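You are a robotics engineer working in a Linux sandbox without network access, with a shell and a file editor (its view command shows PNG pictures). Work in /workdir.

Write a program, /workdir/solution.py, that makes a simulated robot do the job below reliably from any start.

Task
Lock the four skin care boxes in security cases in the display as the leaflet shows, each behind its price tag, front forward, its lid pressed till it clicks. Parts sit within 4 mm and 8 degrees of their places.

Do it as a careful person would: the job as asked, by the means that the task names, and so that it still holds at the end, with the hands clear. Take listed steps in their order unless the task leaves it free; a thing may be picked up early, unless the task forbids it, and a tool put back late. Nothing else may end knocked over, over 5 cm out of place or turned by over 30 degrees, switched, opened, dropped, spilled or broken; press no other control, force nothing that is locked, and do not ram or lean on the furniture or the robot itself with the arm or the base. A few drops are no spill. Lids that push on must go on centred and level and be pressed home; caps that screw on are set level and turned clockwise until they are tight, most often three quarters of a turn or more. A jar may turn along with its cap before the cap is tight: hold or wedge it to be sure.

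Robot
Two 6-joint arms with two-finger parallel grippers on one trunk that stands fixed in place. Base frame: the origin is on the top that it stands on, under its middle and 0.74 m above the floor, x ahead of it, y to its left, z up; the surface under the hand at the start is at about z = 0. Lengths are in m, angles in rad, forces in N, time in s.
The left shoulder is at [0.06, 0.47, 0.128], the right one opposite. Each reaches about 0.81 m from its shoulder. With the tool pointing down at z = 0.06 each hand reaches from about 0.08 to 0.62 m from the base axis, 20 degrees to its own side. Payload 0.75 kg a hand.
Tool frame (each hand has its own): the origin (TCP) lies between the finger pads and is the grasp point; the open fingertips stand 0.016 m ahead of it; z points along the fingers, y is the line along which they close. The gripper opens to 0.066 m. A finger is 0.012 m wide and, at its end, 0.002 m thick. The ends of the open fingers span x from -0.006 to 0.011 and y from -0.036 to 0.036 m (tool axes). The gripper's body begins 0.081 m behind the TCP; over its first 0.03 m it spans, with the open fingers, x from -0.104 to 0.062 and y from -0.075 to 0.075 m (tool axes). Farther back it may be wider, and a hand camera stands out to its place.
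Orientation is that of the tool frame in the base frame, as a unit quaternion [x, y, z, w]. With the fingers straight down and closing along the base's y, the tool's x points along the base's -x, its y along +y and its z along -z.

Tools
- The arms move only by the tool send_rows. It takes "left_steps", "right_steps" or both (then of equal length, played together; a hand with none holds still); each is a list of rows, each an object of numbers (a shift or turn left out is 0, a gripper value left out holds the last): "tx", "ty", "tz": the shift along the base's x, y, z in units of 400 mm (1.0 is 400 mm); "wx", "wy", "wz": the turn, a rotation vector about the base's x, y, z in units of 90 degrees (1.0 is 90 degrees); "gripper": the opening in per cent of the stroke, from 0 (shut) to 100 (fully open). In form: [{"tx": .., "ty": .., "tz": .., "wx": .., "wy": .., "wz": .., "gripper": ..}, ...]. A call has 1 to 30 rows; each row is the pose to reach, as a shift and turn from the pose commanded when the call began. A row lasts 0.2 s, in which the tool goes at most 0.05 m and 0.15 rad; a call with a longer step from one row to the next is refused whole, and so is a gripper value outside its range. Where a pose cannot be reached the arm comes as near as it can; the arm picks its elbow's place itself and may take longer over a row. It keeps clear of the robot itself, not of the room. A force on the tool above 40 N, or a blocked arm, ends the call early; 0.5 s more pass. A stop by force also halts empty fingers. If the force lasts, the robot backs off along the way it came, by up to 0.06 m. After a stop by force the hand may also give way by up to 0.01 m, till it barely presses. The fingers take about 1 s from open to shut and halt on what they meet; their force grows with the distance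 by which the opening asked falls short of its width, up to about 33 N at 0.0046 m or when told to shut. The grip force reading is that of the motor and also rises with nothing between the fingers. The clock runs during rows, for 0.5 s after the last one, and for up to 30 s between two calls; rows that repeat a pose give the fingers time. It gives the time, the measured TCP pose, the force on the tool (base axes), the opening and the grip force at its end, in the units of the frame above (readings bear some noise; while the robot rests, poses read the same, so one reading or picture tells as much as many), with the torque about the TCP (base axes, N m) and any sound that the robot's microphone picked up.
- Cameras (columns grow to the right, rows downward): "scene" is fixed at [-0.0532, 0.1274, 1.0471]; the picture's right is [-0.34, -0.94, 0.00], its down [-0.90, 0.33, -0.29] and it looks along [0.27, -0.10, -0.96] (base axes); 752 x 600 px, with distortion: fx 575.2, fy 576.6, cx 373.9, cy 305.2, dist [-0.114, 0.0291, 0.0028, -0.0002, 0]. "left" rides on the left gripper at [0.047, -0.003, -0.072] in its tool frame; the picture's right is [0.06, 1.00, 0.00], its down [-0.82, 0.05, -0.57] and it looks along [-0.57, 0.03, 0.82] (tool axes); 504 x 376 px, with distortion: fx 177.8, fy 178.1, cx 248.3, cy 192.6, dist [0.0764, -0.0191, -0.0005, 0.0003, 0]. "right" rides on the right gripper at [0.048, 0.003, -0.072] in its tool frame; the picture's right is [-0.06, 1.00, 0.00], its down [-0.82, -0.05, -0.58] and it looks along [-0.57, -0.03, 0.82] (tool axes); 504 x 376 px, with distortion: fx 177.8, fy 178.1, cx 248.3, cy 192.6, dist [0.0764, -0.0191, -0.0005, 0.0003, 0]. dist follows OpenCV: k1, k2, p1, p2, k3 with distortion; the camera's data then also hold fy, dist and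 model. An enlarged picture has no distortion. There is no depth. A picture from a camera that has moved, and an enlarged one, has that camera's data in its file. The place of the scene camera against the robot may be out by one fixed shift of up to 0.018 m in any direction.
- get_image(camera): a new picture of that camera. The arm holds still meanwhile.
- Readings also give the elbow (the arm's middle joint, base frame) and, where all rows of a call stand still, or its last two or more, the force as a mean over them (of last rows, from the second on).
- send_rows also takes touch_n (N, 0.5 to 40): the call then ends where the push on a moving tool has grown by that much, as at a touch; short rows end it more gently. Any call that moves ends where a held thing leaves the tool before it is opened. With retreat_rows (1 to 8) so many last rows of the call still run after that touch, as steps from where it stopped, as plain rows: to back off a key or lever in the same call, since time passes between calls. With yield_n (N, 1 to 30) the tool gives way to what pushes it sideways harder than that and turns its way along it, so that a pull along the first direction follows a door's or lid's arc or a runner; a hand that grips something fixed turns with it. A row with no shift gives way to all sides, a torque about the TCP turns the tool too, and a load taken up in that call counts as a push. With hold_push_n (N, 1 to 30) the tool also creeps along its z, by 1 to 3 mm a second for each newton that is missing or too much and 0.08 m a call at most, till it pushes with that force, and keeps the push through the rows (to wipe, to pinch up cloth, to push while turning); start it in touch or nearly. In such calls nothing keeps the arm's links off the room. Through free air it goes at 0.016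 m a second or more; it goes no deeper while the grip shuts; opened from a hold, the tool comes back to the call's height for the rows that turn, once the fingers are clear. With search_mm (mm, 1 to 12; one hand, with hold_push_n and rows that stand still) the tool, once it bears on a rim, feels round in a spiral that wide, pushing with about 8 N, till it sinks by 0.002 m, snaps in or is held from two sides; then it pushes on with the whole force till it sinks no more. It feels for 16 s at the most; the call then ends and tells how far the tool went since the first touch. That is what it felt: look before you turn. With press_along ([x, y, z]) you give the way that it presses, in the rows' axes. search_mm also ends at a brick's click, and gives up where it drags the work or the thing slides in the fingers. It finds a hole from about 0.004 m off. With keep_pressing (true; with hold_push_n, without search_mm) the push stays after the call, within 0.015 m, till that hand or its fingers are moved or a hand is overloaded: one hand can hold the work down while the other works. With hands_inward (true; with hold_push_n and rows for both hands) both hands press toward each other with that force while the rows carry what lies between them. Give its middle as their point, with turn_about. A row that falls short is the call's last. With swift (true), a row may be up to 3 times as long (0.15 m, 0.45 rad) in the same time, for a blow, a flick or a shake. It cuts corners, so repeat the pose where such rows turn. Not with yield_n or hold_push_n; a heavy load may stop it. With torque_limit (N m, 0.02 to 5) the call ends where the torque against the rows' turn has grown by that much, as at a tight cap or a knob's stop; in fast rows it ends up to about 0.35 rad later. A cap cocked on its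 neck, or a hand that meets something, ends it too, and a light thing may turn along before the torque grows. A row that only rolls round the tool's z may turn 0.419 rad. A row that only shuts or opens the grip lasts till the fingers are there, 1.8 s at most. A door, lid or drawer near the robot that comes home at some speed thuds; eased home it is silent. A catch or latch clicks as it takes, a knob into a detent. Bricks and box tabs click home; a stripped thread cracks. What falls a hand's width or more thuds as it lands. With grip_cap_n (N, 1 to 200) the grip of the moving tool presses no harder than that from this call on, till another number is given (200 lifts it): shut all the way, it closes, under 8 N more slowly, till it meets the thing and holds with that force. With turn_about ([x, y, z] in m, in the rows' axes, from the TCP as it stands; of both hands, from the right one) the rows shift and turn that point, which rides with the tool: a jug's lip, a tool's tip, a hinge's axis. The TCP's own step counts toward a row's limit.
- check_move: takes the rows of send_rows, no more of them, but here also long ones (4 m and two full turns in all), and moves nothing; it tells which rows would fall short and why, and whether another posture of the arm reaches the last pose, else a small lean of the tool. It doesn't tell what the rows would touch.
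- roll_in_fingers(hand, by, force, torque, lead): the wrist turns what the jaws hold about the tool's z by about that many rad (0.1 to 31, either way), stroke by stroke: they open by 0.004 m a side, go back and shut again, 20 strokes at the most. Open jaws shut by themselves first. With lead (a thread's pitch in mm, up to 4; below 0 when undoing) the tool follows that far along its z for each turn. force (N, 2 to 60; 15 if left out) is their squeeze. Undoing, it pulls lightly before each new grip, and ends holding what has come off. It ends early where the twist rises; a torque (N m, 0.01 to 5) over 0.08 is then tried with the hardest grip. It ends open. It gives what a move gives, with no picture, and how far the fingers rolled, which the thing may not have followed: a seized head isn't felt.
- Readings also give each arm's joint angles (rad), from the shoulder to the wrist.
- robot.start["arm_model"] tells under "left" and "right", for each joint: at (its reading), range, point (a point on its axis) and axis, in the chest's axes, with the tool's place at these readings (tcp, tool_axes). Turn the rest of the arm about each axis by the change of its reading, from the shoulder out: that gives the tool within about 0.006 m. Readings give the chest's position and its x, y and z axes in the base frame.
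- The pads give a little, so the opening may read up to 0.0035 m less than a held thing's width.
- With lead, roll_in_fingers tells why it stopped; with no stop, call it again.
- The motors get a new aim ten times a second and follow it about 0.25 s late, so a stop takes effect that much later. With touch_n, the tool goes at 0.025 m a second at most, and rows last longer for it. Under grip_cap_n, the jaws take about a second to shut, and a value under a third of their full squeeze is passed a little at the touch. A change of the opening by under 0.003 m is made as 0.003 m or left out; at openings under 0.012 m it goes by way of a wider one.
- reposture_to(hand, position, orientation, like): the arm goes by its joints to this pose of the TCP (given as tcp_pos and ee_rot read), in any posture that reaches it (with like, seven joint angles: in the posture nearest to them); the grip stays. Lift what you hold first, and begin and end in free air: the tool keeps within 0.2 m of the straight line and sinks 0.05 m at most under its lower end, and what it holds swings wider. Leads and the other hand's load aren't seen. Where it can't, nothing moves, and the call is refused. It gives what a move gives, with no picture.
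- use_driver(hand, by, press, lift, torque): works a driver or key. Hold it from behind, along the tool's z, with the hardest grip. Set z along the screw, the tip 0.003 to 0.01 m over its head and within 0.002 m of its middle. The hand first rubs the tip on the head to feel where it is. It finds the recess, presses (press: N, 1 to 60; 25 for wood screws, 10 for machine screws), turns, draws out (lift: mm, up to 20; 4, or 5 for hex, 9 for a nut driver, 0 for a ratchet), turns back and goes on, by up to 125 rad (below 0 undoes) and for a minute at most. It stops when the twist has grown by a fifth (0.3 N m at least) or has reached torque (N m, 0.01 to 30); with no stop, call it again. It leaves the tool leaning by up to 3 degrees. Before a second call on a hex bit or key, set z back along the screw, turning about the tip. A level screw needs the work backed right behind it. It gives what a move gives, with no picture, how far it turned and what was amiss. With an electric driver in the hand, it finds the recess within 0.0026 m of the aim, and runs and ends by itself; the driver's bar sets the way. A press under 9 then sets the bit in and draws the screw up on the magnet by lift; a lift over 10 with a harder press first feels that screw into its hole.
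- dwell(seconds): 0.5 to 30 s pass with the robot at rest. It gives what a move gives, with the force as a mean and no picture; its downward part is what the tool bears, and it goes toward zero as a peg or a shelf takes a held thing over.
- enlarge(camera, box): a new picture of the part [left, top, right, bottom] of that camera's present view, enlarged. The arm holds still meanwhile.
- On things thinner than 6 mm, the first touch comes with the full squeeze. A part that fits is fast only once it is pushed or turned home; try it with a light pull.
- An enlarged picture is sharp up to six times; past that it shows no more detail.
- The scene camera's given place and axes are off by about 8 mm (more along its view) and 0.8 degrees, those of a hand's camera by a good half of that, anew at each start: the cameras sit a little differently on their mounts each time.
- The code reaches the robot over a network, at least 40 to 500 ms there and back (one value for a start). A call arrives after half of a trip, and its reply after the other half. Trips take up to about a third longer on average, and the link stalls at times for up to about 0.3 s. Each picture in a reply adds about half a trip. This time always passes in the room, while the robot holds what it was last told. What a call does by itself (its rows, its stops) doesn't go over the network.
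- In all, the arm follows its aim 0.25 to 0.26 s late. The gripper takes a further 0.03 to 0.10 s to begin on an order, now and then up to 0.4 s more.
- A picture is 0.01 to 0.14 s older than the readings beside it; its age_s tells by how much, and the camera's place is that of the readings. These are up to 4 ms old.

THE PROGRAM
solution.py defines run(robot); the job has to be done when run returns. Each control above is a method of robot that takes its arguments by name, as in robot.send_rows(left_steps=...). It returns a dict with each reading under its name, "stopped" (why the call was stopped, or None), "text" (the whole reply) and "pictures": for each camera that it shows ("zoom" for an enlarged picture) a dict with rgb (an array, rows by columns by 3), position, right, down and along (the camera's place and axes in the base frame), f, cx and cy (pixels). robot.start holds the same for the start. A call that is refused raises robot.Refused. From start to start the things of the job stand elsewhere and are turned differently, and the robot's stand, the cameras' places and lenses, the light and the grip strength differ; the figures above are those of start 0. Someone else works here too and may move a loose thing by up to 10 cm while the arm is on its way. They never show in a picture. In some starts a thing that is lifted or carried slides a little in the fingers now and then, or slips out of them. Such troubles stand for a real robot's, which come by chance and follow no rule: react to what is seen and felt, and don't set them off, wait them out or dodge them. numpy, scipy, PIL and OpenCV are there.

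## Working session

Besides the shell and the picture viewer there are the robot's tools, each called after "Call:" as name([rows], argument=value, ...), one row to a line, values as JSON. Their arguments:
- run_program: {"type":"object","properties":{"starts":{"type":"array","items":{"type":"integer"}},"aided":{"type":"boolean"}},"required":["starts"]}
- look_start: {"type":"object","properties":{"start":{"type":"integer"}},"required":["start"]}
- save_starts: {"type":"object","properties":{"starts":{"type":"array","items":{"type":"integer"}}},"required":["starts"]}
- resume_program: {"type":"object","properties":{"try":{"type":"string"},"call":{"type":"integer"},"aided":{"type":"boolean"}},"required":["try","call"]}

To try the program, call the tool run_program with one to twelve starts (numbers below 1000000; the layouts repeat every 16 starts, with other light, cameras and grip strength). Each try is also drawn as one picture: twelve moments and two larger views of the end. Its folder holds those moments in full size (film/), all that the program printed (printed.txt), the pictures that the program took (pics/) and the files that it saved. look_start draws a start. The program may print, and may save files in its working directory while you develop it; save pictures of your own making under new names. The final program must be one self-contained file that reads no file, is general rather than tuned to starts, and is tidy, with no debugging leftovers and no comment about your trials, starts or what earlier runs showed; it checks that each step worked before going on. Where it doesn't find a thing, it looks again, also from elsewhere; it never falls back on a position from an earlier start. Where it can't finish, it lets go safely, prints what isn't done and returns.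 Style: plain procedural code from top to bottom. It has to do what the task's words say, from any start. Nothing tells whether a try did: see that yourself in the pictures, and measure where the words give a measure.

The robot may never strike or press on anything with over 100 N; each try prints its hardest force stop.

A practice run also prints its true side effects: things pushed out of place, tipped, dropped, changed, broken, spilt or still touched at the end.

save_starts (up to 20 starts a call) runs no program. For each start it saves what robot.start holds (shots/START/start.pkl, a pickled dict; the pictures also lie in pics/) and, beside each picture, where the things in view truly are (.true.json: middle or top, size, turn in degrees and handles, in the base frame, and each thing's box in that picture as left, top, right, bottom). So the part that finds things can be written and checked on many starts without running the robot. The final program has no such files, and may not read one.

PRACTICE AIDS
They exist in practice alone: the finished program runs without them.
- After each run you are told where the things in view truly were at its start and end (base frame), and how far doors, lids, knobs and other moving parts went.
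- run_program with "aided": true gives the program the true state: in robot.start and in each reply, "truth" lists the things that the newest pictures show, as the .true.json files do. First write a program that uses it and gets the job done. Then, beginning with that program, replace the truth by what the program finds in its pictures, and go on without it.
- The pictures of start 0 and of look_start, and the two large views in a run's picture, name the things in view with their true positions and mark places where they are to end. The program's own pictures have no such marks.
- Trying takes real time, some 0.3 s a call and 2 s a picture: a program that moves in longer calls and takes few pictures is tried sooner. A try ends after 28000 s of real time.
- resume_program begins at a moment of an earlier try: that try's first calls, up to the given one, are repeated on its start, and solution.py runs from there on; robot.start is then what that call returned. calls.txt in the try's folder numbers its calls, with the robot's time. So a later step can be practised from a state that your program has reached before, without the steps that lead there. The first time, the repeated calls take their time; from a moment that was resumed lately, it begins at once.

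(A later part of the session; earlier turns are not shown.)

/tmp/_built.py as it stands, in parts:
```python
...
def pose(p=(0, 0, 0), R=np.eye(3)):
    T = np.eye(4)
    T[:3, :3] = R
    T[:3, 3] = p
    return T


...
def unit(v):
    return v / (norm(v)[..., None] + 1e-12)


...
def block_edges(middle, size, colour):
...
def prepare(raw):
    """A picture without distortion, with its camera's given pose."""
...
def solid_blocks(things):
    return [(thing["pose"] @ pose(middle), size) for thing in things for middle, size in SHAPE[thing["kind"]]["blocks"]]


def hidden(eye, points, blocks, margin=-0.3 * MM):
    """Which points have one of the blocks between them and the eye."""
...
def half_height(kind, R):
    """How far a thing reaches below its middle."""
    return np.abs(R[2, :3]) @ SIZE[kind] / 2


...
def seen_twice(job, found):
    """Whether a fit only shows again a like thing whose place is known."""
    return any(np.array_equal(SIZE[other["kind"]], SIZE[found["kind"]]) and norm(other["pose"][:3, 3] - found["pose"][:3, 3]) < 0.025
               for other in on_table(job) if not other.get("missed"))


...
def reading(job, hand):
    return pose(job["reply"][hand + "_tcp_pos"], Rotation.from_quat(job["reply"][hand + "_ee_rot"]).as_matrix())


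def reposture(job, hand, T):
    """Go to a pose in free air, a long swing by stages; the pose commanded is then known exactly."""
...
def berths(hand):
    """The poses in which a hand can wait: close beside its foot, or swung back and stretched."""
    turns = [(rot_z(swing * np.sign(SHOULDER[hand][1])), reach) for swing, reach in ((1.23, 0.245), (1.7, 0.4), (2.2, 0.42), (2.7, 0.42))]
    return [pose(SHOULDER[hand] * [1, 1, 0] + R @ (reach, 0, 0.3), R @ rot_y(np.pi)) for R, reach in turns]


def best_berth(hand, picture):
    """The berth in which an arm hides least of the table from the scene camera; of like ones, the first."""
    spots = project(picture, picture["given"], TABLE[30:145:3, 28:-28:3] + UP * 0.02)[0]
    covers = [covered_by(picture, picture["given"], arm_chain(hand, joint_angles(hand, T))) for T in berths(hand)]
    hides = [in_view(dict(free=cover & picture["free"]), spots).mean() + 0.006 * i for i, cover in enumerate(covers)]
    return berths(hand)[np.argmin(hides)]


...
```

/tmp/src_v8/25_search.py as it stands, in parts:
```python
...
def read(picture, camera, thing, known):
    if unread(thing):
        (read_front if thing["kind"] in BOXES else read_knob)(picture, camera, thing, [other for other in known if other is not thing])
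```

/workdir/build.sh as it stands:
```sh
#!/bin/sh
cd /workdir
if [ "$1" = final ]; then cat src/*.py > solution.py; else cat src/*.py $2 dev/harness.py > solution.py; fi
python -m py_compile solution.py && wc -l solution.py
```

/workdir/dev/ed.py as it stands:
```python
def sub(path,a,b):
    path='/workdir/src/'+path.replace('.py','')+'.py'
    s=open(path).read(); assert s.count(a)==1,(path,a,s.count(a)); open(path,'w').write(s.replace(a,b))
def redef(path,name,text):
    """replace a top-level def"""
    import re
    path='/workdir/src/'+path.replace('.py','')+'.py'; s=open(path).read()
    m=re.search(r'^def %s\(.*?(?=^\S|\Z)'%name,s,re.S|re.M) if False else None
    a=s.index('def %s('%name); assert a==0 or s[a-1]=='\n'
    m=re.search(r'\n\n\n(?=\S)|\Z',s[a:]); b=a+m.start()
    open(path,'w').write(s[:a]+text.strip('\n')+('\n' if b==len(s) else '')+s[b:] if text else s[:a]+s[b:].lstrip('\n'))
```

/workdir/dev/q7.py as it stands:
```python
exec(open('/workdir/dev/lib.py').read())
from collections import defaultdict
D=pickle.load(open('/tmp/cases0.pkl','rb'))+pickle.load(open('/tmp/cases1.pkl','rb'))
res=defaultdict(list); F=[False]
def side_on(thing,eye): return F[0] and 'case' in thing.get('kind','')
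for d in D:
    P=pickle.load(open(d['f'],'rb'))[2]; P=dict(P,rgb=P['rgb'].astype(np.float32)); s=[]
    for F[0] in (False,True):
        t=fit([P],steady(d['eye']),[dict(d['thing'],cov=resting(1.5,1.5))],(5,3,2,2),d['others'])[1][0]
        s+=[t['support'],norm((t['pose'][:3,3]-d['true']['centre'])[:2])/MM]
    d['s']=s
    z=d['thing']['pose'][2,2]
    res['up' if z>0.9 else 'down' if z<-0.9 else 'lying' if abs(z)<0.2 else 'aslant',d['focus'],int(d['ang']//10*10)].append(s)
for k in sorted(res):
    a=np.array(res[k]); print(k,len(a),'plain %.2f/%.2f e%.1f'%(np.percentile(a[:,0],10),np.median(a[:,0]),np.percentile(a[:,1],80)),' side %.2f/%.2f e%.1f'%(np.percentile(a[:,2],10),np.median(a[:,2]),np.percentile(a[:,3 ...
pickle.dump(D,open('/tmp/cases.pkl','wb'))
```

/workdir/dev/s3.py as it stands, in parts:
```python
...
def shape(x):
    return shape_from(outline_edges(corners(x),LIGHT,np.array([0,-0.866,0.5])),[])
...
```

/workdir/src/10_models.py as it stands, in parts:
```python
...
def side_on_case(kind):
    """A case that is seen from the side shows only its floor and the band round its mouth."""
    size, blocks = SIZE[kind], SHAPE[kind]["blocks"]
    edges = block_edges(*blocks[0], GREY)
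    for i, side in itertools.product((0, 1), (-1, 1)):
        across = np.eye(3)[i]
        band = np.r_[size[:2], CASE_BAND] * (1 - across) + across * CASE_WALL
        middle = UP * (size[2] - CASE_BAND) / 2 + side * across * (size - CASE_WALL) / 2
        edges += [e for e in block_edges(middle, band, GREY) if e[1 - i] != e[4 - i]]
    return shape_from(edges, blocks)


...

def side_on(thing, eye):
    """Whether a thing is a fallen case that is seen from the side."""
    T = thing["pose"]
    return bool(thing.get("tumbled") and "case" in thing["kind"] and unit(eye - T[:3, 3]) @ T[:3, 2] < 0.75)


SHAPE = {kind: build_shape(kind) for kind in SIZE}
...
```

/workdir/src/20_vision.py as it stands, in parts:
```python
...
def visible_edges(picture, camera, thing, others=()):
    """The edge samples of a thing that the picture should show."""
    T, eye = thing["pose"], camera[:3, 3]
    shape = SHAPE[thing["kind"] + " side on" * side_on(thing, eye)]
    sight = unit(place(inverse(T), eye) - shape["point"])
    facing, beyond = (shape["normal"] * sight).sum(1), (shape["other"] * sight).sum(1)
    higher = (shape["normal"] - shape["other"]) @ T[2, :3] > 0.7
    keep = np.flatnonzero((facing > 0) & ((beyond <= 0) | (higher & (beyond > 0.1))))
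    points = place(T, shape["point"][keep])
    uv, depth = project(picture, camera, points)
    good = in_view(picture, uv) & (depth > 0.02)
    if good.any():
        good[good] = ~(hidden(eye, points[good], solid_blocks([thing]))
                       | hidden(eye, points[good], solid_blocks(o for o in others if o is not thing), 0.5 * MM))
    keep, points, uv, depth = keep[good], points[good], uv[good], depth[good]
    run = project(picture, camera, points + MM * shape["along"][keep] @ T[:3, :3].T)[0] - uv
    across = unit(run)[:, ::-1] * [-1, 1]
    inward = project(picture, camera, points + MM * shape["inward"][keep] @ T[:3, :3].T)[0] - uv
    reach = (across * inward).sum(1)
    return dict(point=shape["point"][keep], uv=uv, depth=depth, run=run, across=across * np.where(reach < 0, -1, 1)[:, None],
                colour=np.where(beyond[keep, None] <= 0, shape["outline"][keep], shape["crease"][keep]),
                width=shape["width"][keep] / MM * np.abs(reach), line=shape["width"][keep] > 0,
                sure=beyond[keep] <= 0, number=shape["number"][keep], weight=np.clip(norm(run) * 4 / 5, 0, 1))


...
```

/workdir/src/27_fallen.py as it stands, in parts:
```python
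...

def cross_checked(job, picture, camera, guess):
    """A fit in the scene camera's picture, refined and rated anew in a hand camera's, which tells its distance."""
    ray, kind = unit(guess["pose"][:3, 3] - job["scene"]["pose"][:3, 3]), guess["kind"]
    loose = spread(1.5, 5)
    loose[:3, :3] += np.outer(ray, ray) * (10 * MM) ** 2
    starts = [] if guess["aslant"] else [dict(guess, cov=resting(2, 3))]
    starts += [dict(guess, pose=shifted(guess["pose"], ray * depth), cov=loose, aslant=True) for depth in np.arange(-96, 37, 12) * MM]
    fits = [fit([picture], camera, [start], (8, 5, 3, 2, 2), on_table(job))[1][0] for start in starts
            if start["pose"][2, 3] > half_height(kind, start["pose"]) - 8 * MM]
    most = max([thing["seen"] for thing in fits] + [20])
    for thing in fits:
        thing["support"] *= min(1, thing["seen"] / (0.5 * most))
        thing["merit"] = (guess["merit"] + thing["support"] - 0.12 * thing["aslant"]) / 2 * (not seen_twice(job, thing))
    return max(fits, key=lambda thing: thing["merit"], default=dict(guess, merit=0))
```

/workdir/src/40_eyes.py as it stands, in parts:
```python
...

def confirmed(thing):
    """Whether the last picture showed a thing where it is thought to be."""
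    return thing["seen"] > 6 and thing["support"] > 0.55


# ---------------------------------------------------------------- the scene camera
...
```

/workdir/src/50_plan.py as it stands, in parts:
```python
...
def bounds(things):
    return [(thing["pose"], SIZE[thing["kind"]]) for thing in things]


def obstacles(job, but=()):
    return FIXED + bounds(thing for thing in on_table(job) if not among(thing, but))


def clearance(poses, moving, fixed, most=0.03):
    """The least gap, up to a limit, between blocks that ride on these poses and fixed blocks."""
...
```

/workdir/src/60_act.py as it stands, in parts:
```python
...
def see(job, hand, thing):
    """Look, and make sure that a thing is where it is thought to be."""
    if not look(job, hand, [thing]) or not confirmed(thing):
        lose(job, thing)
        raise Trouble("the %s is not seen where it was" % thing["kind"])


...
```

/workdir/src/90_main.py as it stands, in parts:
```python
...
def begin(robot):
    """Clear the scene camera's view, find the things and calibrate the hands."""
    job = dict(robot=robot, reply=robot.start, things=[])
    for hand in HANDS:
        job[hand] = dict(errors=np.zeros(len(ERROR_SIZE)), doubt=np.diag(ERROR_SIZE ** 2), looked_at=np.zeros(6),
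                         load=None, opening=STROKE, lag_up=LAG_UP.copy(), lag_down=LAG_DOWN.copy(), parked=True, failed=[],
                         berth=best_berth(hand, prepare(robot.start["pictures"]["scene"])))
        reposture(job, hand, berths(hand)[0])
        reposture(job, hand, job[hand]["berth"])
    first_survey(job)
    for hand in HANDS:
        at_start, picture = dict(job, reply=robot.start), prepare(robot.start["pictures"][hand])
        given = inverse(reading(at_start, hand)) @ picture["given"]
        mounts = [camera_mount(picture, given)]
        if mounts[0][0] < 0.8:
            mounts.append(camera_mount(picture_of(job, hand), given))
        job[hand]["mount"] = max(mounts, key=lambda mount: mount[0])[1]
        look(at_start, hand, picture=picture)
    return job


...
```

```bash
cd /workdir && cp -r src /tmp/src_v9 && python - <<'EOF'
exec(open('/workdir/dev/ed.py').read())
sub('10_models','''        edges += [e for e in block_edges(middle, band, GREY) if e[1 - i] != e[4 - i]]
''','''        edges += [e for e in block_edges(middle, band, GREY) if e[1 - i] != e[4 - i]]
        blocks = blocks + [(middle, band)]
''')
sub('20_vision','''hidden(eye, points[good], solid_blocks([thing]))''','''hidden(eye, points[good], [(T @ pose(middle), size) for middle, size in shape["blocks"]])''')
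EOF
python dev/q7.py; cat src/25_search.py
```

```text
('aslant', True, 30) 1 plain 1.00/1.00 e1.7  side 0.93/0.93 e2.1  best 1.00
('lying', False, 10) 4 plain 0.03/0.20 e3.7  side 0.05/0.19 e3.1  best 0.05
('lying', False, 20) 22 plain 0.36/0.44 e2.9  side 0.53/0.60 e3.4  best 0.53
('lying', False, 30) 4 plain 0.30/0.35 e3.9  side 0.60/0.61 e2.6  best 0.60
('lying', False, 80) 4 plain 0.34/0.36 e4.3  side 0.32/0.67 e3.3  best 0.38
('lying', False, 90) 1 plain 0.48/0.48 e3.7  side 0.70/0.70 e2.0  best 0.70
('lying', False, 110) 2 plain 0.00/0.00 e2.6  side 1.00/1.00 e1.4  best 1.00
('lying', False, 140) 12 plain 0.21/0.34 e5.2  side 0.52/0.58 e5.3  best 0.52
('lying', True, 40) 2 plain 0.54/0.55 e2.8  side 0.57/0.59 e2.0  best 0.57
('lying', True, 70) 2 plain 0.55/0.56 e1.5  side 0.76/0.78 e1.8  best 0.76
('up', False, 0) 11 plain 0.74/0.87 e1.2  side 0.53/0.78 e1.1  best 0.79
('up', False, 10) 33 plain 0.87/0.92 e1.7  side 0.67/0.79 e1.9  best 0.87
('up', False, 20) 44 plain 0.87/0.94 e2.5  side 0.75/0.88 e2.2  best 0.89
('up', False, 30) 60 plain 0.74/0.89 e2.5  side 0.72/0.91 e2.4  best 0.80
('up', False, 40) 86 plain 0.46/0.80 e2.3  side 0.57/0.81 e2.3  best 0.57
('up', False, 50) 160 plain 0.49/0.68 e2.5  side 0.56/0.81 e2.4  best 0.63
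('up', False, 60) 228 plain 0.46/0.65 e3.2  side 0.61/0.81 e2.4  best 0.65
('up', False, 70) 331 plain 0.42/0.54 e3.6  side 0.57/0.82 e3.2  best 0.60
('up', False, 80) 14 plain 0.41/0.46 e2.9  side 0.63/0.67 e3.1  best 0.63
('up', True, 10) 105 plain 0.89/0.94 e2.2  side 0.68/0.84 e2.1  best 0.90
('up', True, 20) 8 plain 0.73/0.88 e1.6  side 0.69/0.83 e1.4  best 0.82
('up', True, 30) 1 plain 0.87/0.87 e2.0  side 0.91/0.91 e1.9  best 0.91
('up', True, 40) 5 plain 0.88/0.92 e2.3  side 0.65/0.77 e2.9  best 0.88


# ---------------------------------------------------------------- searching a picture for things

COUNT = {"leaflet": 1, "display": 1, "serum": 1, "night cream": 1, "day cream": 1, "sun fluid": 1,
         "tall lid": 2, "wide lid": 2, "tall case": 2, "wide case": 2}
# A material's hue, how far it may stray, and its least and greatest lightness, all against the table's colour.
MATERIAL = {"leaflet": ((0.90, 0.97, 1.13), 0.1, 0.95, 3.0), "display": ((0.87, 0.95, 1.18), 0.25, 0.05, 0.75),
            "serum": ((0.80, 0.70, 1.50), 0.25, 0.15, 1.6), "night cream": ((1.77, 0.54, 0.69), 0.33, 0.15, 1.6),
            "day cream": ((0.40, 1.16, 1.45), 0.33, 0.15, 1.6), "sun fluid": ((1.60, 0.94, 0.46), 0.33, 0.15, 1.6),
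            "lid": ((0.87, 0.95, 1.18), 0.25, 0.05, 0.75), "knob": ((0.82, 0.95, 1.23), 0.13, 0.7, 1.6),
            "case": ((0.85, 0.96, 1.19), 0.13, 0.5, 1.3)}
CELL = 4 * MM
TABLE = np.stack(np.meshgrid(np.arange(-0.08, 0.84, CELL), np.arange(-0.62, 0.62, CELL), [0.0], indexing="ij"), axis=-1)[:, :, 0]
# The robot's own feet on the table: middle and radius.
FEET = (((0.0, 0.0), 0.05), ((0.06, 0.47), 0.1), ((0.06, -0.47), 0.1))


def material_of(kind):
    return kind if kind in MATERIAL else kind.split()[1]


def resting(shift_mm, turn_deg):
    """Covariance of a thing that rests on something level."""
    return spread(np.array([shift_mm, shift_mm, 0.15]), np.array([0.05, 0.05, turn_deg]))


def table_colour(picture, camera):
    """The commonest colour where the table should show, dark ones left aside."""
    uv, depth = project(picture, camera, TABLE[25:140:4, 35:-35:4])
    colours = np.log(np.maximum(pixels_at(picture["rgb"], uv)[in_view(picture, uv) & (depth > 0.02)], 1))
    if len(colours) < 20:
        return np.array([130.0, 118.0, 96.0])
    light = colours.mean(axis=1, keepdims=True)
    marks = np.c_[(colours - light) / 0.05, light / 0.3][light[:, 0] > np.percentile(light, 80) - 0.9]
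    near = norm(marks[:, None] - marks) < 1
    middle = np.median(marks[near[near.sum(axis=1).argmax()]], axis=0)
    return np.exp(middle[:3] * 0.05 + middle[3] * 0.3)


def likeness(picture, camera, material, points):
    """How much the picture shows this material at these points, from 0 to 1."""
    if "table" not in picture:
        picture["table"] = table_colour(picture, camera)
    hue, stray, dim, bright = MATERIAL[material]
    uv, depth = project(picture, camera, points)
    colour = np.maximum(pixels_at(picture["rgb"], uv), 1) / picture["table"]
    light = colour.mean(axis=-1)
    alike = np.exp(-(norm(colour / light[..., None] - hue) / stray) ** 4)
    return alike * np.clip(np.minimum(light - dim, bright - light) / 0.1 + 0.5, 0, 1) * in_view(picture, uv) * (depth > 0.02)


def blurred(grid, width):
    return cv2.GaussianBlur(grid, (0, 0), width / CELL, borderType=cv2.BORDER_CONSTANT)


def footprint(kind, T):
    """Weights on the table's cells round a thing's middle: for those under it, and against those just beside it."""
    ticks = np.arange(-50, 51) * CELL
    beyond = (np.abs(np.stack(np.meshgrid(ticks, ticks, indexing="ij"), axis=-1) @ T[:2, :2]) - SIZE[kind][:2] / 2).max(axis=-1)
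    under, beside = beyond < 0, (beyond > 8 * MM) & (beyond < 28 * MM)
    return under / under.sum() - beside / beside.sum()


def seeds(picture, camera, kind, known, fallen):
    """Places where a patch of this kind's material shows.  An upright lid is told by its knob, the display by its footprint."""
    material, width = material_of(kind), np.sqrt(SIZE[kind][:2].prod())
    height = solid_blocks([dict(kind=kind, pose=stances(kind, False)[0])])[0][0][2, 3]
    points = TABLE + UP * (SIZE[kind][2] if material == "lid" else height)
    alike = likeness(picture, camera, material, points)
    shown = in_view(picture, project(picture, camera, points)[0])
    tested = shown & ((alike > 0.05) | (material == "display"))
    shown[tested] = ~hidden(camera[:3, 3], points[tested] + 0.02 * (points[tested] - camera[:3, 3]), solid_blocks(known), 3 * MM)
    for middle, radius in FEET:
        shown[norm(TABLE[..., :2] - middle) < radius] = False
    alike = alike * shown
    merits = [blurred(alike, 0.3 * width) - 0.7 * blurred(alike, 0.9 * width)]
    if material == "lid":
        hole = cv2.morphologyEx(alike, cv2.MORPH_CLOSE, np.ones((8, 8), np.uint8), borderValue=0) - alike
        merits = [blurred(hole * likeness(picture, camera, "knob", points), 8 * MM)] + merits * fallen
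    if material == "display":
        merits = [np.max([cv2.filter2D(alike - 0.5 * shown, -1, footprint(kind, T), borderType=cv2.BORDER_CONSTANT)
                          for T in stances(kind, False)[::2]], axis=0)]
    places, span = [], 2 * int(0.4 * width / CELL) + 1
    for merit in merits:
        peaks = np.argwhere((merit >= cv2.dilate(merit, np.ones((span, span), np.uint8))) & (merit > 0.1))
        for i, j in sorted(peaks, key=lambda at: -merit[at[0], at[1]])[:4 if kind in MATERIAL else 12]:
            patch = alike * (norm(points - points[i, j]) < 1.2 * SIZE[kind].max())
            point = np.tensordot(patch, points) / patch.sum() if kind in BOXES else points[i, j]
            places.append(sighted(picture, camera, project(picture, camera, point)[0], height))
    return places


def stances(kind, fallen):
    """The ways in which a thing can rest on the table."""
    size = SIZE[kind]
    if kind == "leaflet":
        return [pose(UP * 0.135, rot_z(a * DEG) @ rot_x(60 * DEG)) for a in range(-130, -49, 5)]
    if kind == "display":
        return [pose(UP * size[2] / 2, rot_z(a * DEG)) for a in range(-130, -49, 5)]
    square = size[0] == size[1]
    ways = [(np.eye(3), size[2], 90 if square else 180)]
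    if fallen:
        round_about = 180 if kind in BOXES else 360
        ways += [(rot_x(90 * DEG), size[1], round_about)] + [(rot_y(90 * DEG), size[0], round_about)] * (not square)
        ways += [(rot_x(180 * DEG), size[2], ways[0][2])] * (kind not in BOXES)
    return [pose(UP * height / 2, rot_z(a * DEG) @ R) for R, height, turn in ways for a in range(0, turn, 15)]


def filled(picture, camera, thing, known):
    """How much of a thing's opaque body shows its material."""
    T, size = solid_blocks([thing])[0]
    points = place(T, np.array(list(itertools.product((-0.35, 0, 0.35), repeat=3))) * size)
    points = points[in_view(picture, project(picture, camera, points)[0]) & ~hidden(camera[:3, 3], points, solid_blocks(known))]
    return likeness(picture, camera, material_of(thing["kind"]), points[None]).mean() if len(points) else 0.0


def best_near(picture, camera, kind, seed, known, fallen):
    """The pose near a seed in which a thing of this kind fits the picture best."""
    eye = camera["pose"]
    uv, depth = project(picture, eye, seed)
    radius = {"display": 0.03, "leaflet": 0.13}.get(kind, 12 * MM + 0.22 * SIZE[kind].max()) * picture["f"] / depth
    guesses = []
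    for T in stances(kind, fallen):
        body = solid_blocks([dict(kind=kind, pose=T)])[0][0][:3, 3]
        edges = visible_edges(picture, eye, dict(kind=kind, pose=shifted(T, sighted(picture, eye, uv, body[2]) - body)), known)
        for shift, score in best_shifts(picture, [edges], radius, max(1, round(radius / 11)), 2):
            guesses.append((score, shifted(T, sighted(picture, eye, uv + shift, body[2]) - body)))
    fits = []
    first = int(np.clip(0.3 * radius, 3, 9))
    for _, T in sorted(guesses, key=lambda guess: -guess[0])[:6 if fallen or kind in ("display", "leaflet") else 3]:
        refined, (thing,) = fit([picture], camera, [dict(kind=kind, pose=T, cov=resting(30, 20))], (first, first // 2 + 1, 2, 2), known)
        merit = thing["support"] * min(1, 0.4 + filled(picture, refined["pose"], thing, known)) * min(1, thing["seen"] / 8)
        middle = sighted(picture, eye, project(picture, refined["pose"], thing["pose"][:3, 3])[0], T[2, 3])
        fits.append(dict(thing, merit=merit, pose=pose(middle, thing["pose"][:3, :3]), cov=resting(10, 5)))
    return max(fits, key=lambda thing: thing["merit"], default=None)


def sighted(picture, camera, uv, height):
    """The point at this height that a pixel shows."""
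    ray = camera[:3, :3] @ np.r_[uv - picture["centre"], picture["f"]]
    return camera[:3, 3] + ray * (height - camera[2, 3]) / min(ray[2], -1e-3)


def overlap(a, b):
    """Whether two things would stand in each other."""
    return clearance([pose()], bounds([a]), bounds([b])) < -6 * MM


def search(picture, camera, wanted, known, least, fallen=False):
    """Look all over a picture for the wanted kinds (one entry a thing); those that fit with more than the least merit come back."""
    wanted, found = list(wanted), []
    for material in MATERIAL:
        kinds = [kind for kind in COUNT if kind in wanted and material_of(kind) == material]
        others = list(known) + found
        places = seeds(picture, camera["pose"], kinds[0], others, fallen) if kinds else []
        options = [best_near(picture, camera, kind, seed, others, fallen) for seed in places for kind in kinds]
        for thing in sorted(filter(None, options), key=lambda thing: -thing["merit"]):
            if thing["merit"] > least and thing["kind"] in wanted and not any(overlap(thing, o) for o in list(known) + found):
                wanted.remove(thing["kind"])
                found.append(thing)
    return found


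# ---------------------------------------------------------------- reading a box's front and a lid's top

# Bands of light print on a face: from and to in shares of its height, counted from the top, and strength.
PRINT_BACK = ((0.11, 0.56, 0.25), (0.63, 0.91, 1.0))
PRINT_FRONT = {"serum": ((0.31, 0.43, 0.4), (0.55, 0.62, 1.0), (0.75, 0.81, 0.3)),
               "sun fluid": ((0.31, 0.43, 0.3), (0.49, 0.67, 1.0), (0.75, 0.81, 0.25)),
               "night cream": ((0.28, 0.41, 0.6), (0.45, 0.72, 1.0), (0.75, 0.8, 0.3)),
               "day cream": ((0.28, 0.41, 0.7), (0.45, 0.72, 0.9), (0.75, 0.8, 0.3))}
INK = {"serum": (0.3, 0.7, 0), "night cream": (0, 0.6, 0.4), "day cream": (0.9, 0.1, 0), "sun fluid": (0, 0.3, 0.7)}


def symmetries(kind, tumbled=False):
    """The turns that map a thing's outline on itself."""
    turns = [rot_z(a * DEG) for a in range(0, 360, 90 if SIZE[kind][0] == SIZE[kind][1] else 180)]
    return [pose(R=R) for R in turns + [R @ rot_x(np.pi) for R in turns] * tumbled]


def print_match(picture, camera, kind, T, bands, known):
    """How well the face of a box towards its -y shows these bands of print between plain margins; 0 where it isn't seen well."""
    share = np.linspace(0.06, 0.95, 60)
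    across, down = np.meshgrid(np.linspace(-0.45, 0.45, 19), share)
    points = place(T, np.stack([across, np.full_like(down, -0.5), 0.5 - down], axis=-1) * SIZE[kind])
    uv = project(picture, camera, points)[0]
    slant = -T[:3, 1] @ unit(camera[:3, 3] - points[30, 9])
    per_mm = np.array([uv[30, -1] - uv[30, 0], uv[-1, 9] - uv[0, 9]]) * MM / (0.9 * SIZE[kind][[0, 2], None])
    clear = in_view(picture, uv).ravel() & ~hidden(camera[:3, 3], points.reshape(-1, 3), bounds(known), MM)
    if slant < 0.1 or clear.mean() < 0.97 or abs(np.linalg.det(per_mm)) < 0.3 * norm(per_mm).max():
        return 0.0
    ink, pattern = pixels_at(picture["rgb"], uv) @ INK[kind], sum(level * ((share > a) & (share < b)) for a, b, level in bands)
    profiles = np.c_[ink[:, 3:-3].mean(axis=1), ink[:, [0, -1]].mean(axis=1), np.convolve(pattern, np.hanning(6), "same")]
    trend = np.vander(share, 2)
    seen, margins, wanted = (profiles - trend @ np.linalg.lstsq(trend, profiles, rcond=None)[0]).T
    return seen @ unit(wanted) / np.sqrt(seen @ seen + margins @ margins + 1.2 ** 2 * len(seen))


def read_front(picture, camera, thing, others):
    """Turn a box's frame so that its printed front lies towards -y, if the picture tells.  It counts as read once two views agree."""
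    kind = thing["kind"]
    poses = [thing["pose"] @ S for S in symmetries(kind, thing.get("tumbled", False))]
    scores = np.array([print_match(picture, camera, kind, T, PRINT_FRONT[kind], others)
                       + print_match(picture, camera, kind, T @ pose(R=rot_z(np.pi)), PRINT_BACK, others) for T in poses])
    second, best = np.sort(scores)[-2:]
    if best > 0.58 and best - second > 0.25:
        T, before = poses[scores.argmax()], thing.get("views", []) if scores.argmax() == 0 else []
        views = before + [place(inverse(T), camera[:3, 3])]
        thing.update(pose=T, views=views, read=norm(views[-1] - views).max() > 0.05)


def read_knob(picture, camera, thing, others):
    """Turn a lid's frame so that its knob lies towards +z, if the picture tells."""
    T, top = thing["pose"], SIZE[thing["kind"]][2] / 2
    sight = unit(camera[:3, 3] - T[:3, 3])
    away, facing = sorted([T, T @ pose(-UP * LID_KNOB, rot_x(np.pi))], key=lambda T: T[:3, 2] @ sight)
    points = place(facing, np.r_[circle(0, 0, top, 6 * MM, 8), circle(0, 0, top - LID_KNOB, 17 * MM, 8)])
    uv = project(picture, camera, points)[0]
    if facing[:3, 2] @ sight > 0.35 and in_view(picture, uv).all() and not hidden(camera[:3, 3], points, solid_blocks(others), MM).any():
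        knob, face = (pixels_at(picture["rgb"], uv.reshape(2, 8, 2)) @ LIGHT + 3)
        true = facing if np.sort(knob / face)[2] > 1.25 else away
        thing.update(pose=shifted(true, UP * (T[2, 3] - true[2, 3])), read=True)


def unread(thing):
    """Whether a thing's outline leaves open which way round it is."""
    return not thing.get("read") and (thing["kind"] in BOXES or "lid" in thing["kind"] and thing.get("tumbled", False))


def read(picture, camera, thing, known):
    if unread(thing):
        (read_front if thing["kind"] in BOXES else read_knob)(picture, camera, thing, [other for other in known if other is not thing])
```

```bash
cd /workdir && sed -i 's/\bFEET\b/FOOT_ROOM/g' src/50_plan.py src/60_act.py && python - <<'EOF'
exec(open('/workdir/dev/ed.py').read())
redef('10_models','side_on','''
def side_on(thing, eye):
    """Whether a thing is a loose case that lies on its side or is seen from the side."""
    T, loose_case = thing["pose"], "case" in thing.get("kind", "") and thing.get("slot") is None
    return bool(loose_case and min(unit(eye - T[:3, 3]) @ T[:3, 2], T[2, 2] + 0.3) < (0.75 if thing.get("tumbled") else 0.55))
''')
redef('40_eyes','confirmed','''
def confirmed(thing):
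    """Whether the last picture showed a thing where it is thought to be.  Less will do for one that is hard to make out."""
    return thing["seen"] > 6 and thing["support"] > max(0.55 - 0.04 * thing.get("failures", 0), 0.43)
''')
sub('27_fallen','''def cross_checked(job, picture, camera, guess):''','''def afloat(job, thing):
    """Whether a thing would neither lie on the table nor have anything to lean on."""
    T, kind = thing["pose"], thing["kind"]
    lying = np.abs(T[2, :3]).max() > 0.995 and T[2, 3] < half_height(kind, T) + 5 * MM
    return not lying and clearance([pose()], bounds([thing]), obstacles(job)[1:] + FOOT_ROOM) > 6 * MM


def cross_checked(job, picture, camera, guess):''')
sub('27_fallen','''        thing["merit"] = (guess["merit"] + thing["support"] - 0.12 * thing["aslant"]) / 2 * (not seen_twice(job, thing))
''','''        unlikely = 0.12 * thing["aslant"] + 0.25 * afloat(job, thing)
        thing["merit"] = (guess["merit"] + thing["support"] - unlikely) / 2 * (not seen_twice(job, thing))
''')
EOF
grep -n "FOOT_ROOM\|FEET" src/*.py | cut -c1-170
python - <<'EOF'
s=open('/workdir/dev/harness.py').read()
print([l for l in s.split('\n') if 'INJECT' in l][:5])
EOF
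ls dev | tr '\n' ' '
```

```text
src/25_search.py:16:FEET = (((0.0, 0.0), 0.05), ((0.06, 0.47), 0.1), ((0.06, -0.47), 0.1))
src/25_search.py:74:    for middle, radius in FEET:
src/27_fallen.py:170:    return not lying and clearance([pose()], bounds([thing]), obstacles(job)[1:] + FOOT_ROOM) > 6 * MM
src/50_plan.py:13:FOOT_ROOM = [(pose(SHOULDER[hand] * [1, 1, 0], rot_z(a)), (0.222, 0.092, 0.19)) for hand in HANDS for a in np.arange(4) * np.pi / 4]
src/50_plan.py:69:    errors, fixed = job[hand]["errors"], fixed + FOOT_ROOM
src/60_act.py:113:    if clearance([T], blocks[-1:], FOOT_ROOM) < 8 * MM:
src/60_act.py:116:        T = max(ways, key=lambda T: min(clearance([T], blocks[-1:], FOOT_ROOM, 0.012), clearance([T], blocks, obstacles(job)[1:])))
["LIMIT=globals().get('LIMIT',700); SEED=globals().get('SEED',0); INJECT=globals().get('INJECT',0); MOST_DROPS=globals().get('MOST_DROPS',3)", "                    dropping=key; s.drop=None; s.drops+=1; log('  INJECT drop in row',k,'of',len(rows))", "    if plan.get('drop') or R.rng.random()<INJECT and R.drops<MOST_DROPS:"]
__pycache__ c1.py c2.py cat.py d0.py d1.py d2.py d3.py d4.py d5.py data.py disp.py e1.py ed.py f1.py f2.py f3.py f4.py fake.py g1.py g2.py h1.py h2.py h3.py harness.py k1.py k2.py k3.py k4.py k5.py k6.py kin.py l1.py l2.py lf.py lf2.py lg.sh lib.py m1.py m2.py mk126.py mkres.py mont.py o1.py o2.py o3.py o4.py o5.py o6.py o7.py p1.py p2.py p3.py p4.py p5.py q1.py q2.py q3.py q4.py q5.py q6.py q7.py r1.py r2.py r3.py r4.py r5.py rd1.py rd2.py rd3.py rd4.py rd5.py rd6.py rig.py s1.py s10.py s11.py s2.py s3.py s4.py s5.py s6.py s7.py s8.py s9.py t1.py tc.py tr.py tt.py x_body.py x_drop.py x_inj.py x_long.py x_probe.py x_res.py x_stiff.py 
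```

```bash
cd /workdir && python - <<'EOF'
exec(open('/workdir/dev/ed.py').read())
sub('90_main','''                         load=None, opening=STROKE, lag_up=LAG_UP.copy(), lag_down=LAG_DOWN.copy(), parked=True, failed=[],
                         berth=best_berth(hand, prepare(robot.start["pictures"]["scene"])))
        reposture(job, hand, berths(hand)[0])
        reposture(job, hand, job[hand]["berth"])
''','''                         load=None, opening=STROKE, lag_up=LAG_UP.copy(), lag_down=LAG_DOWN.copy(), parked=True, failed=[],
                         command=reading(job, hand), berth=best_berth(hand, prepare(robot.start["pictures"]["scene"])))
        try:
            reposture(job, hand, berths(hand)[0])
            reposture(job, hand, job[hand]["berth"])
        except robot.Refused:
            job[hand]["parked"] = False
''')
EOF
./build.sh dev dev/x_long.py; cat dev/x_long.py
```

```text
2300 solution.py
LIMIT=900
```

Call:
run_program(starts=[126,138,145,140,142,129], aided=true)

```text
start 126: the program ran to its end; ended at 558 s after 539 calls; force stops 0; side effects: none; picture: runs/047_start126/film.png
truly, at the start (base frame, m): tall security case middle [0.279, 0.293, 0.043], turned -75.0 degrees; serum box middle [0.043, -0.187, 0.049], turned -111.0 degrees; wide security case middle [0.285, 0.131, 0.025], turned 52.0 degrees; night cream box middle [0.23, -0.367, 0.031], turned -106.0 degrees; wide security case middle [0.324, -0.15, 0.025], turned -77.0 degrees; day cream box middle [0.304, 0.024, 0.031], turned -75.0 degrees; tall security case middle [0.256, -0.251, 0.043], turned -98.0 degrees; sun fluid box middle [0.369, 0.295, 0.049], turned 120.0 degrees; tall lock lid middle [0.197, 0.184, 0.017], turned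 -103.0 degrees; wide lock lid middle [0.096, 0.286, 0.017], turned -70.0 degrees; wide lock lid middle [0.052, -0.327, 0.017], turned -76.0 degrees; tall lock lid middle [0.285, -0.474, 0.017], turned -113.0 degrees; security case leaflet middle [0.518, -0.087, 0.133], turned -79.0 degrees
truly, at the end (base frame, m): tall security case middle [0.166, 0.077, 0.051], turned 180.0 degrees; serum box middle [0.165, 0.077, 0.061], turned -91.0 degrees; wide security case middle [0.165, 0.005, 0.033], turned -90.0 degrees; wide security case middle [0.165, -0.084, 0.033], turned -90.0 degrees; tall security case middle [0.166, -0.157, 0.051], turned 90.0 degrees; sun fluid box middle [0.166, -0.156, 0.061], turned -90.0 degrees; tall lock lid middle [0.166, 0.077, 0.103], turned 89.0 degrees; wide lock lid middle [0.165, 0.005, 0.067], turned -90.0 degrees; wide lock lid middle [0.165, -0.084, 0.067], turned -90.0 degrees; tall lock lid middle [0.166, -0.157, 0.103], turned 1.0 degrees; shelf divider middle [0.235, -0.9, 0.037], turned -90.0 degrees; shelf divider middle [0.235, -0.942, 0.037], turned -90.0 degrees; shelf divider middle [0.235, -0.984, 0.037], turned -90.0 degrees
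All four boxes are locked in their cases.
0 troubles []

start 138: the program ran to its end; ended at 549 s after 766 calls; force stops 0; side effects: none; picture: runs/047_start138/film.png
truly, at the start (base frame, m): tall security case middle [0.301, 0.38, 0.043], turned -60.0 degrees; serum box middle [0.094, -0.137, 0.049], turned -152.0 degrees; wide security case middle [0.33, 0.213, 0.025], turned -1.0 degrees; night cream box middle [0.351, -0.337, 0.031], turned 85.0 degrees; wide security case middle [0.319, -0.086, 0.025], turned -61.0 degrees; day cream box middle [0.311, 0.094, 0.031], turned 128.0 degrees; tall security case middle [0.272, -0.234, 0.043], turned -100.0 degrees; sun fluid box middle [0.369, 0.318, 0.049], turned -123.0 degrees; tall lock lid middle [0.225, 0.25, 0.017], turned -89.0 degrees; wide lock lid middle [0.222, 0.383, 0.017], turned -76.0 degrees; wide lock lid middle [0.12, -0.276, 0.017], turned -112.0 degrees; tall lock lid middle [0.252, -0.305, 0.017], turned -4.0 degrees; security case leaflet middle [0.504, 0.017, 0.133], turned -94.0 degrees
truly, at the end (base frame, m): tall security case middle [0.214, 0.127, 0.051], turned -90.0 degrees; serum box middle [0.214, 0.126, 0.061], turned -90.0 degrees; wide security case middle [0.215, -0.034, 0.033], turned 90.0 degrees; night cream box middle [0.214, 0.054, 0.043], turned -90.0 degrees; wide security case middle [0.215, 0.055, 0.033], turned -90.0 degrees; day cream box middle [0.214, -0.033, 0.043], turned -90.0 degrees; tall security case middle [0.214, -0.107, 0.051], turned -180.0 degrees; sun fluid box middle [0.215, -0.106, 0.061], turned -90.0 degrees; tall lock lid middle [0.214, 0.127, 0.103], turned -180.0 degrees; wide lock lid middle [0.215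, 0.055, 0.067], turned 90.0 degrees; wide lock lid middle [0.215, -0.034, 0.067], turned -90.0 degrees; tall lock lid middle [0.214, -0.107, 0.103], turned -90.0 degrees; shelf ticket middle [0.21, -1.022, 0.03], turned -90.0 degrees; shelf divider middle [0.285, -0.85, 0.037], turned -90.0 degrees; shelf divider middle [0.285, -0.892, 0.037], turned -90.0 degrees; shelf divider middle [0.285, -0.934, 0.037], turned -90.0 degrees
All four boxes are locked in their cases.
1 troubles ['the tall lid does not go in']

start 145: the program ran to its end; ended at 591 s after 480 calls; force stops 0; side effects: none; picture: runs/047_start145/film.png
truly, at the start (base frame, m): tall security case middle [0.339, 0.383, 0.043], turned 133.0 degrees; serum box middle [0.115, -0.245, 0.049], turned -80.0 degrees; wide security case middle [0.407, 0.199, 0.025], turned -114.0 degrees; night cream box middle [0.299, -0.35, 0.031], turned -92.0 degrees; wide security case middle [0.328, -0.074, 0.025], turned -75.0 degrees; day cream box middle [0.33, 0.059, 0.031], turned -172.0 degrees; tall security case middle [0.223, -0.211, 0.043], turned -120.0 degrees; sun fluid box middle [0.395, 0.309, 0.049], turned -42.0 degrees; tall lock lid middle [0.302, 0.136, 0.017], turned -81.0 degrees; wide lock lid middle [0.117, 0.225, 0.017], turned -99.0 degrees; wide lock lid middle [0.077, -0.326, 0.017], turned -71.0 degrees; tall lock lid middle [0.279, -0.44, 0.017], turned 43.0 degrees; security case leaflet middle [0.537, -0.127, 0.133], turned -71.0 degrees; shelf divider middle [0.285, -0.85, 0.037], turned -90.0 degrees
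truly, at the end (base frame, m): tall security case middle [0.215, 0.127, 0.051], turned 90.0 degrees; serum box middle [0.216, 0.126, 0.061], turned -90.0 degrees; wide security case middle [0.214, -0.035, 0.033], turned 90.0 degrees; night cream box middle [0.214, 0.053, 0.043], turned -91.0 degrees; wide security case middle [0.215, 0.054, 0.033], turned -90.0 degrees; day cream box middle [0.214, -0.035, 0.043], turned -89.0 degrees; tall security case middle [0.216, -0.106, 0.051], turned 1.0 degrees; sun fluid box middle [0.216, -0.105, 0.061], turned -89.0 degrees; tall lock lid middle [0.215, 0.127, 0.103], turned 179.0 degrees; wide lock lid middle [0.215, 0.054, 0.067], turned 90.0 degrees; wide lock lid middle [0.214, -0.035, 0.067], turned -90.0 degrees; tall lock lid middle [0.216, -0.106, 0.103], turned 91.0 degrees; shelf divider middle [0.285, -0.85, 0.037], turned -90.0 degrees; shelf divider middle [0.285, -0.892, 0.037], turned -90.0 degrees; shelf divider middle [0.285, -0.934, 0.037], turned -90.0 degrees; shelf ticket middle [0.21, -1.022, 0.03], turned -90.0 degrees
All four boxes are locked in their cases.
1 troubles ['the right arm fell short: stopped in row 4 (right hand): the']

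start 140: the program ran to its end; ended at 726 s after 521 calls; force stops 0; side effects: none; picture: runs/047_start140/film.png
truly, at the start (base frame, m): tall security case middle [0.286, 0.268, 0.043], turned -79.0 degrees; serum box middle [0.112, -0.152, 0.049], turned -68.0 degrees; wide security case middle [0.315, 0.18, 0.025], turned -78.0 degrees; night cream box middle [0.355, -0.401, 0.031], turned -79.0 degrees; wide security case middle [0.355, -0.04, 0.025], turned -99.0 degrees; day cream box middle [0.38, 0.063, 0.031], turned 149.0 degrees; tall security case middle [0.405, -0.183, 0.043], turned -130.0 degrees; sun fluid box middle [0.254, 0.421, 0.049], turned -102.0 degrees; tall lock lid middle [0.072, 0.139, 0.017], turned 43.0 degrees; wide lock lid middle [0.125, 0.328, 0.017], turned -79.0 degrees; wide lock lid middle [0.185, -0.268, 0.017], turned -120.0 degrees; tall lock lid middle [0.234, -0.438, 0.017], turned 76.0 degrees; security case leaflet middle [0.585, -0.049, 0.133], turned -86.0 degrees
truly, at the end (base frame, m): tall security case middle [0.216, 0.077, 0.051], turned -90.0 degrees; serum box middle [0.217, 0.076, 0.061], turned -89.0 degrees; wide security case middle [0.215, 0.003, 0.033], turned 90.0 degrees; wide security case middle [0.215, -0.084, 0.033], turned 91.0 degrees; tall security case middle [0.215, -0.158, 0.051], turned -180.0 degrees; sun fluid box middle [0.214, -0.158, 0.061], turned -88.0 degrees; tall lock lid middle [0.216, 0.077, 0.103], turned -90.0 degrees; wide lock lid middle [0.215, -0.084, 0.067], turned 90.0 degrees; wide lock lid middle [0.215, 0.003, 0.067], turned -90.0 degrees; tall lock lid middle [0.215, -0.158, 0.103], turned 0.0 degrees; shelf divider middle [0.285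, -0.9, 0.037], turned -90.0 degrees; shelf divider middle [0.285, -0.942, 0.037], turned -90.0 degrees; shelf divider middle [0.285, -0.984, 0.037], turned -90.0 degrees
All four boxes are locked in their cases.
0 troubles []

start 142: the program ran to its end; ended at 579 s after 574 calls; force stops 0; side effects: none; picture: runs/047_start142/film.png
truly, at the start (base frame, m): tall security case middle [0.279, 0.293, 0.043], turned -75.0 degrees; serum box middle [0.043, -0.187, 0.049], turned -111.0 degrees; wide security case middle [0.285, 0.131, 0.025], turned 52.0 degrees; night cream box middle [0.23, -0.367, 0.031], turned -106.0 degrees; wide security case middle [0.324, -0.15, 0.025], turned -77.0 degrees; day cream box middle [0.304, 0.024, 0.031], turned -75.0 degrees; tall security case middle [0.256, -0.251, 0.043], turned -98.0 degrees; sun fluid box middle [0.369, 0.295, 0.049], turned 120.0 degrees; tall lock lid middle [0.197, 0.184, 0.017], turned -103.0 degrees; wide lock lid middle [0.096, 0.286, 0.017], turned -70.0 degrees; wide lock lid middle [0.052, -0.327, 0.017], turned -76.0 degrees; tall lock lid middle [0.285, -0.474, 0.017], turned -113.0 degrees; security case leaflet middle [0.518, -0.087, 0.133], turned -79.0 degrees
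truly, at the end (base frame, m): tall security case middle [0.165, 0.077, 0.051], turned 179.0 degrees; serum box middle [0.166, 0.076, 0.061], turned -90.0 degrees; wide security case middle [0.166, 0.004, 0.033], turned -90.0 degrees; night cream box middle [0.165, 0.003, 0.043], turned -90.0 degrees; wide security case middle [0.164, -0.083, 0.033], turned -90.0 degrees; day cream box middle [0.165, -0.083, 0.043], turned -90.0 degrees; tall security case middle [0.164, -0.158, 0.051], turned 90.0 degrees; sun fluid box middle [0.164, -0.159, 0.061], turned -90.0 degrees; tall lock lid middle [0.165, 0.077, 0.103], turned 89.0 degrees; wide lock lid middle [0.166, 0.004, 0.067], turned -90.0 degrees; wide lock lid middle [0.164, -0.083, 0.067], turned -90.0 degrees; tall lock lid middle [0.164, -0.158, 0.103], turned 1.0 degrees; shelf divider middle [0.235, -0.9, 0.037], turned -90.0 degrees; shelf divider middle [0.235, -0.942, 0.037], turned -90.0 degrees; shelf divider middle [0.235, -0.984, 0.037], turned -90.0 degrees
All four boxes are locked in their cases.
2 troubles ['the tall lid does not go in', 'the lid did not click']

start 129: the program ran to its end; ended at 475 s after 444 calls; force stops 0; side effects: none; picture: runs/047_start129/film.png
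truly, at the start (base frame, m): tall security case middle [0.339, 0.383, 0.043], turned 133.0 degrees; serum box middle [0.115, -0.245, 0.049], turned -80.0 degrees; wide security case middle [0.407, 0.199, 0.025], turned -114.0 degrees; night cream box middle [0.299, -0.35, 0.031], turned -92.0 degrees; wide security case middle [0.328, -0.074, 0.025], turned -75.0 degrees; day cream box middle [0.33, 0.059, 0.031], turned -172.0 degrees; tall security case middle [0.223, -0.211, 0.043], turned -120.0 degrees; sun fluid box middle [0.395, 0.309, 0.049], turned -42.0 degrees; tall lock lid middle [0.302, 0.136, 0.017], turned -81.0 degrees; wide lock lid middle [0.117, 0.225, 0.017], turned -99.0 degrees; wide lock lid middle [0.077, -0.326, 0.017], turned -71.0 degrees; tall lock lid middle [0.279, -0.44, 0.017], turned 43.0 degrees; security case leaflet middle [0.537, -0.127, 0.133], turned -71.0 degrees
truly, at the end (base frame, m): tall security case middle [0.215, 0.127, 0.051], turned 90.0 degrees; serum box middle [0.215, 0.126, 0.061], turned -90.0 degrees; wide security case middle [0.215, 0.053, 0.033], turned 90.0 degrees; night cream box middle [0.213, 0.053, 0.043], turned -90.0 degrees; wide security case middle [0.215, -0.035, 0.033], turned -90.0 degrees; day cream box middle [0.216, -0.034, 0.043], turned -90.0 degrees; tall security case middle [0.216, -0.107, 0.051], turned 0.0 degrees; sun fluid box middle [0.216, -0.106, 0.061], turned -90.0 degrees; tall lock lid middle [0.215, 0.127, 0.103], turned 180.0 degrees; wide lock lid middle [0.215, 0.053, 0.067], turned 90.0 degrees; wide lock lid middle [0.215, -0.035, 0.067], turned -90.0 degrees; tall lock lid middle [0.216, -0.107, 0.103], turned 90.0 degrees; shelf divider middle [0.285, -0.85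, 0.037], turned -90.0 degrees; shelf divider middle [0.285, -0.892, 0.037], turned -90.0 degrees; shelf divider middle [0.285, -0.934, 0.037], turned -90.0 degrees; shelf ticket middle [0.21, -1.022, 0.03], turned -90.0 degrees
All four boxes are locked in their cases.
0 troubles []
```

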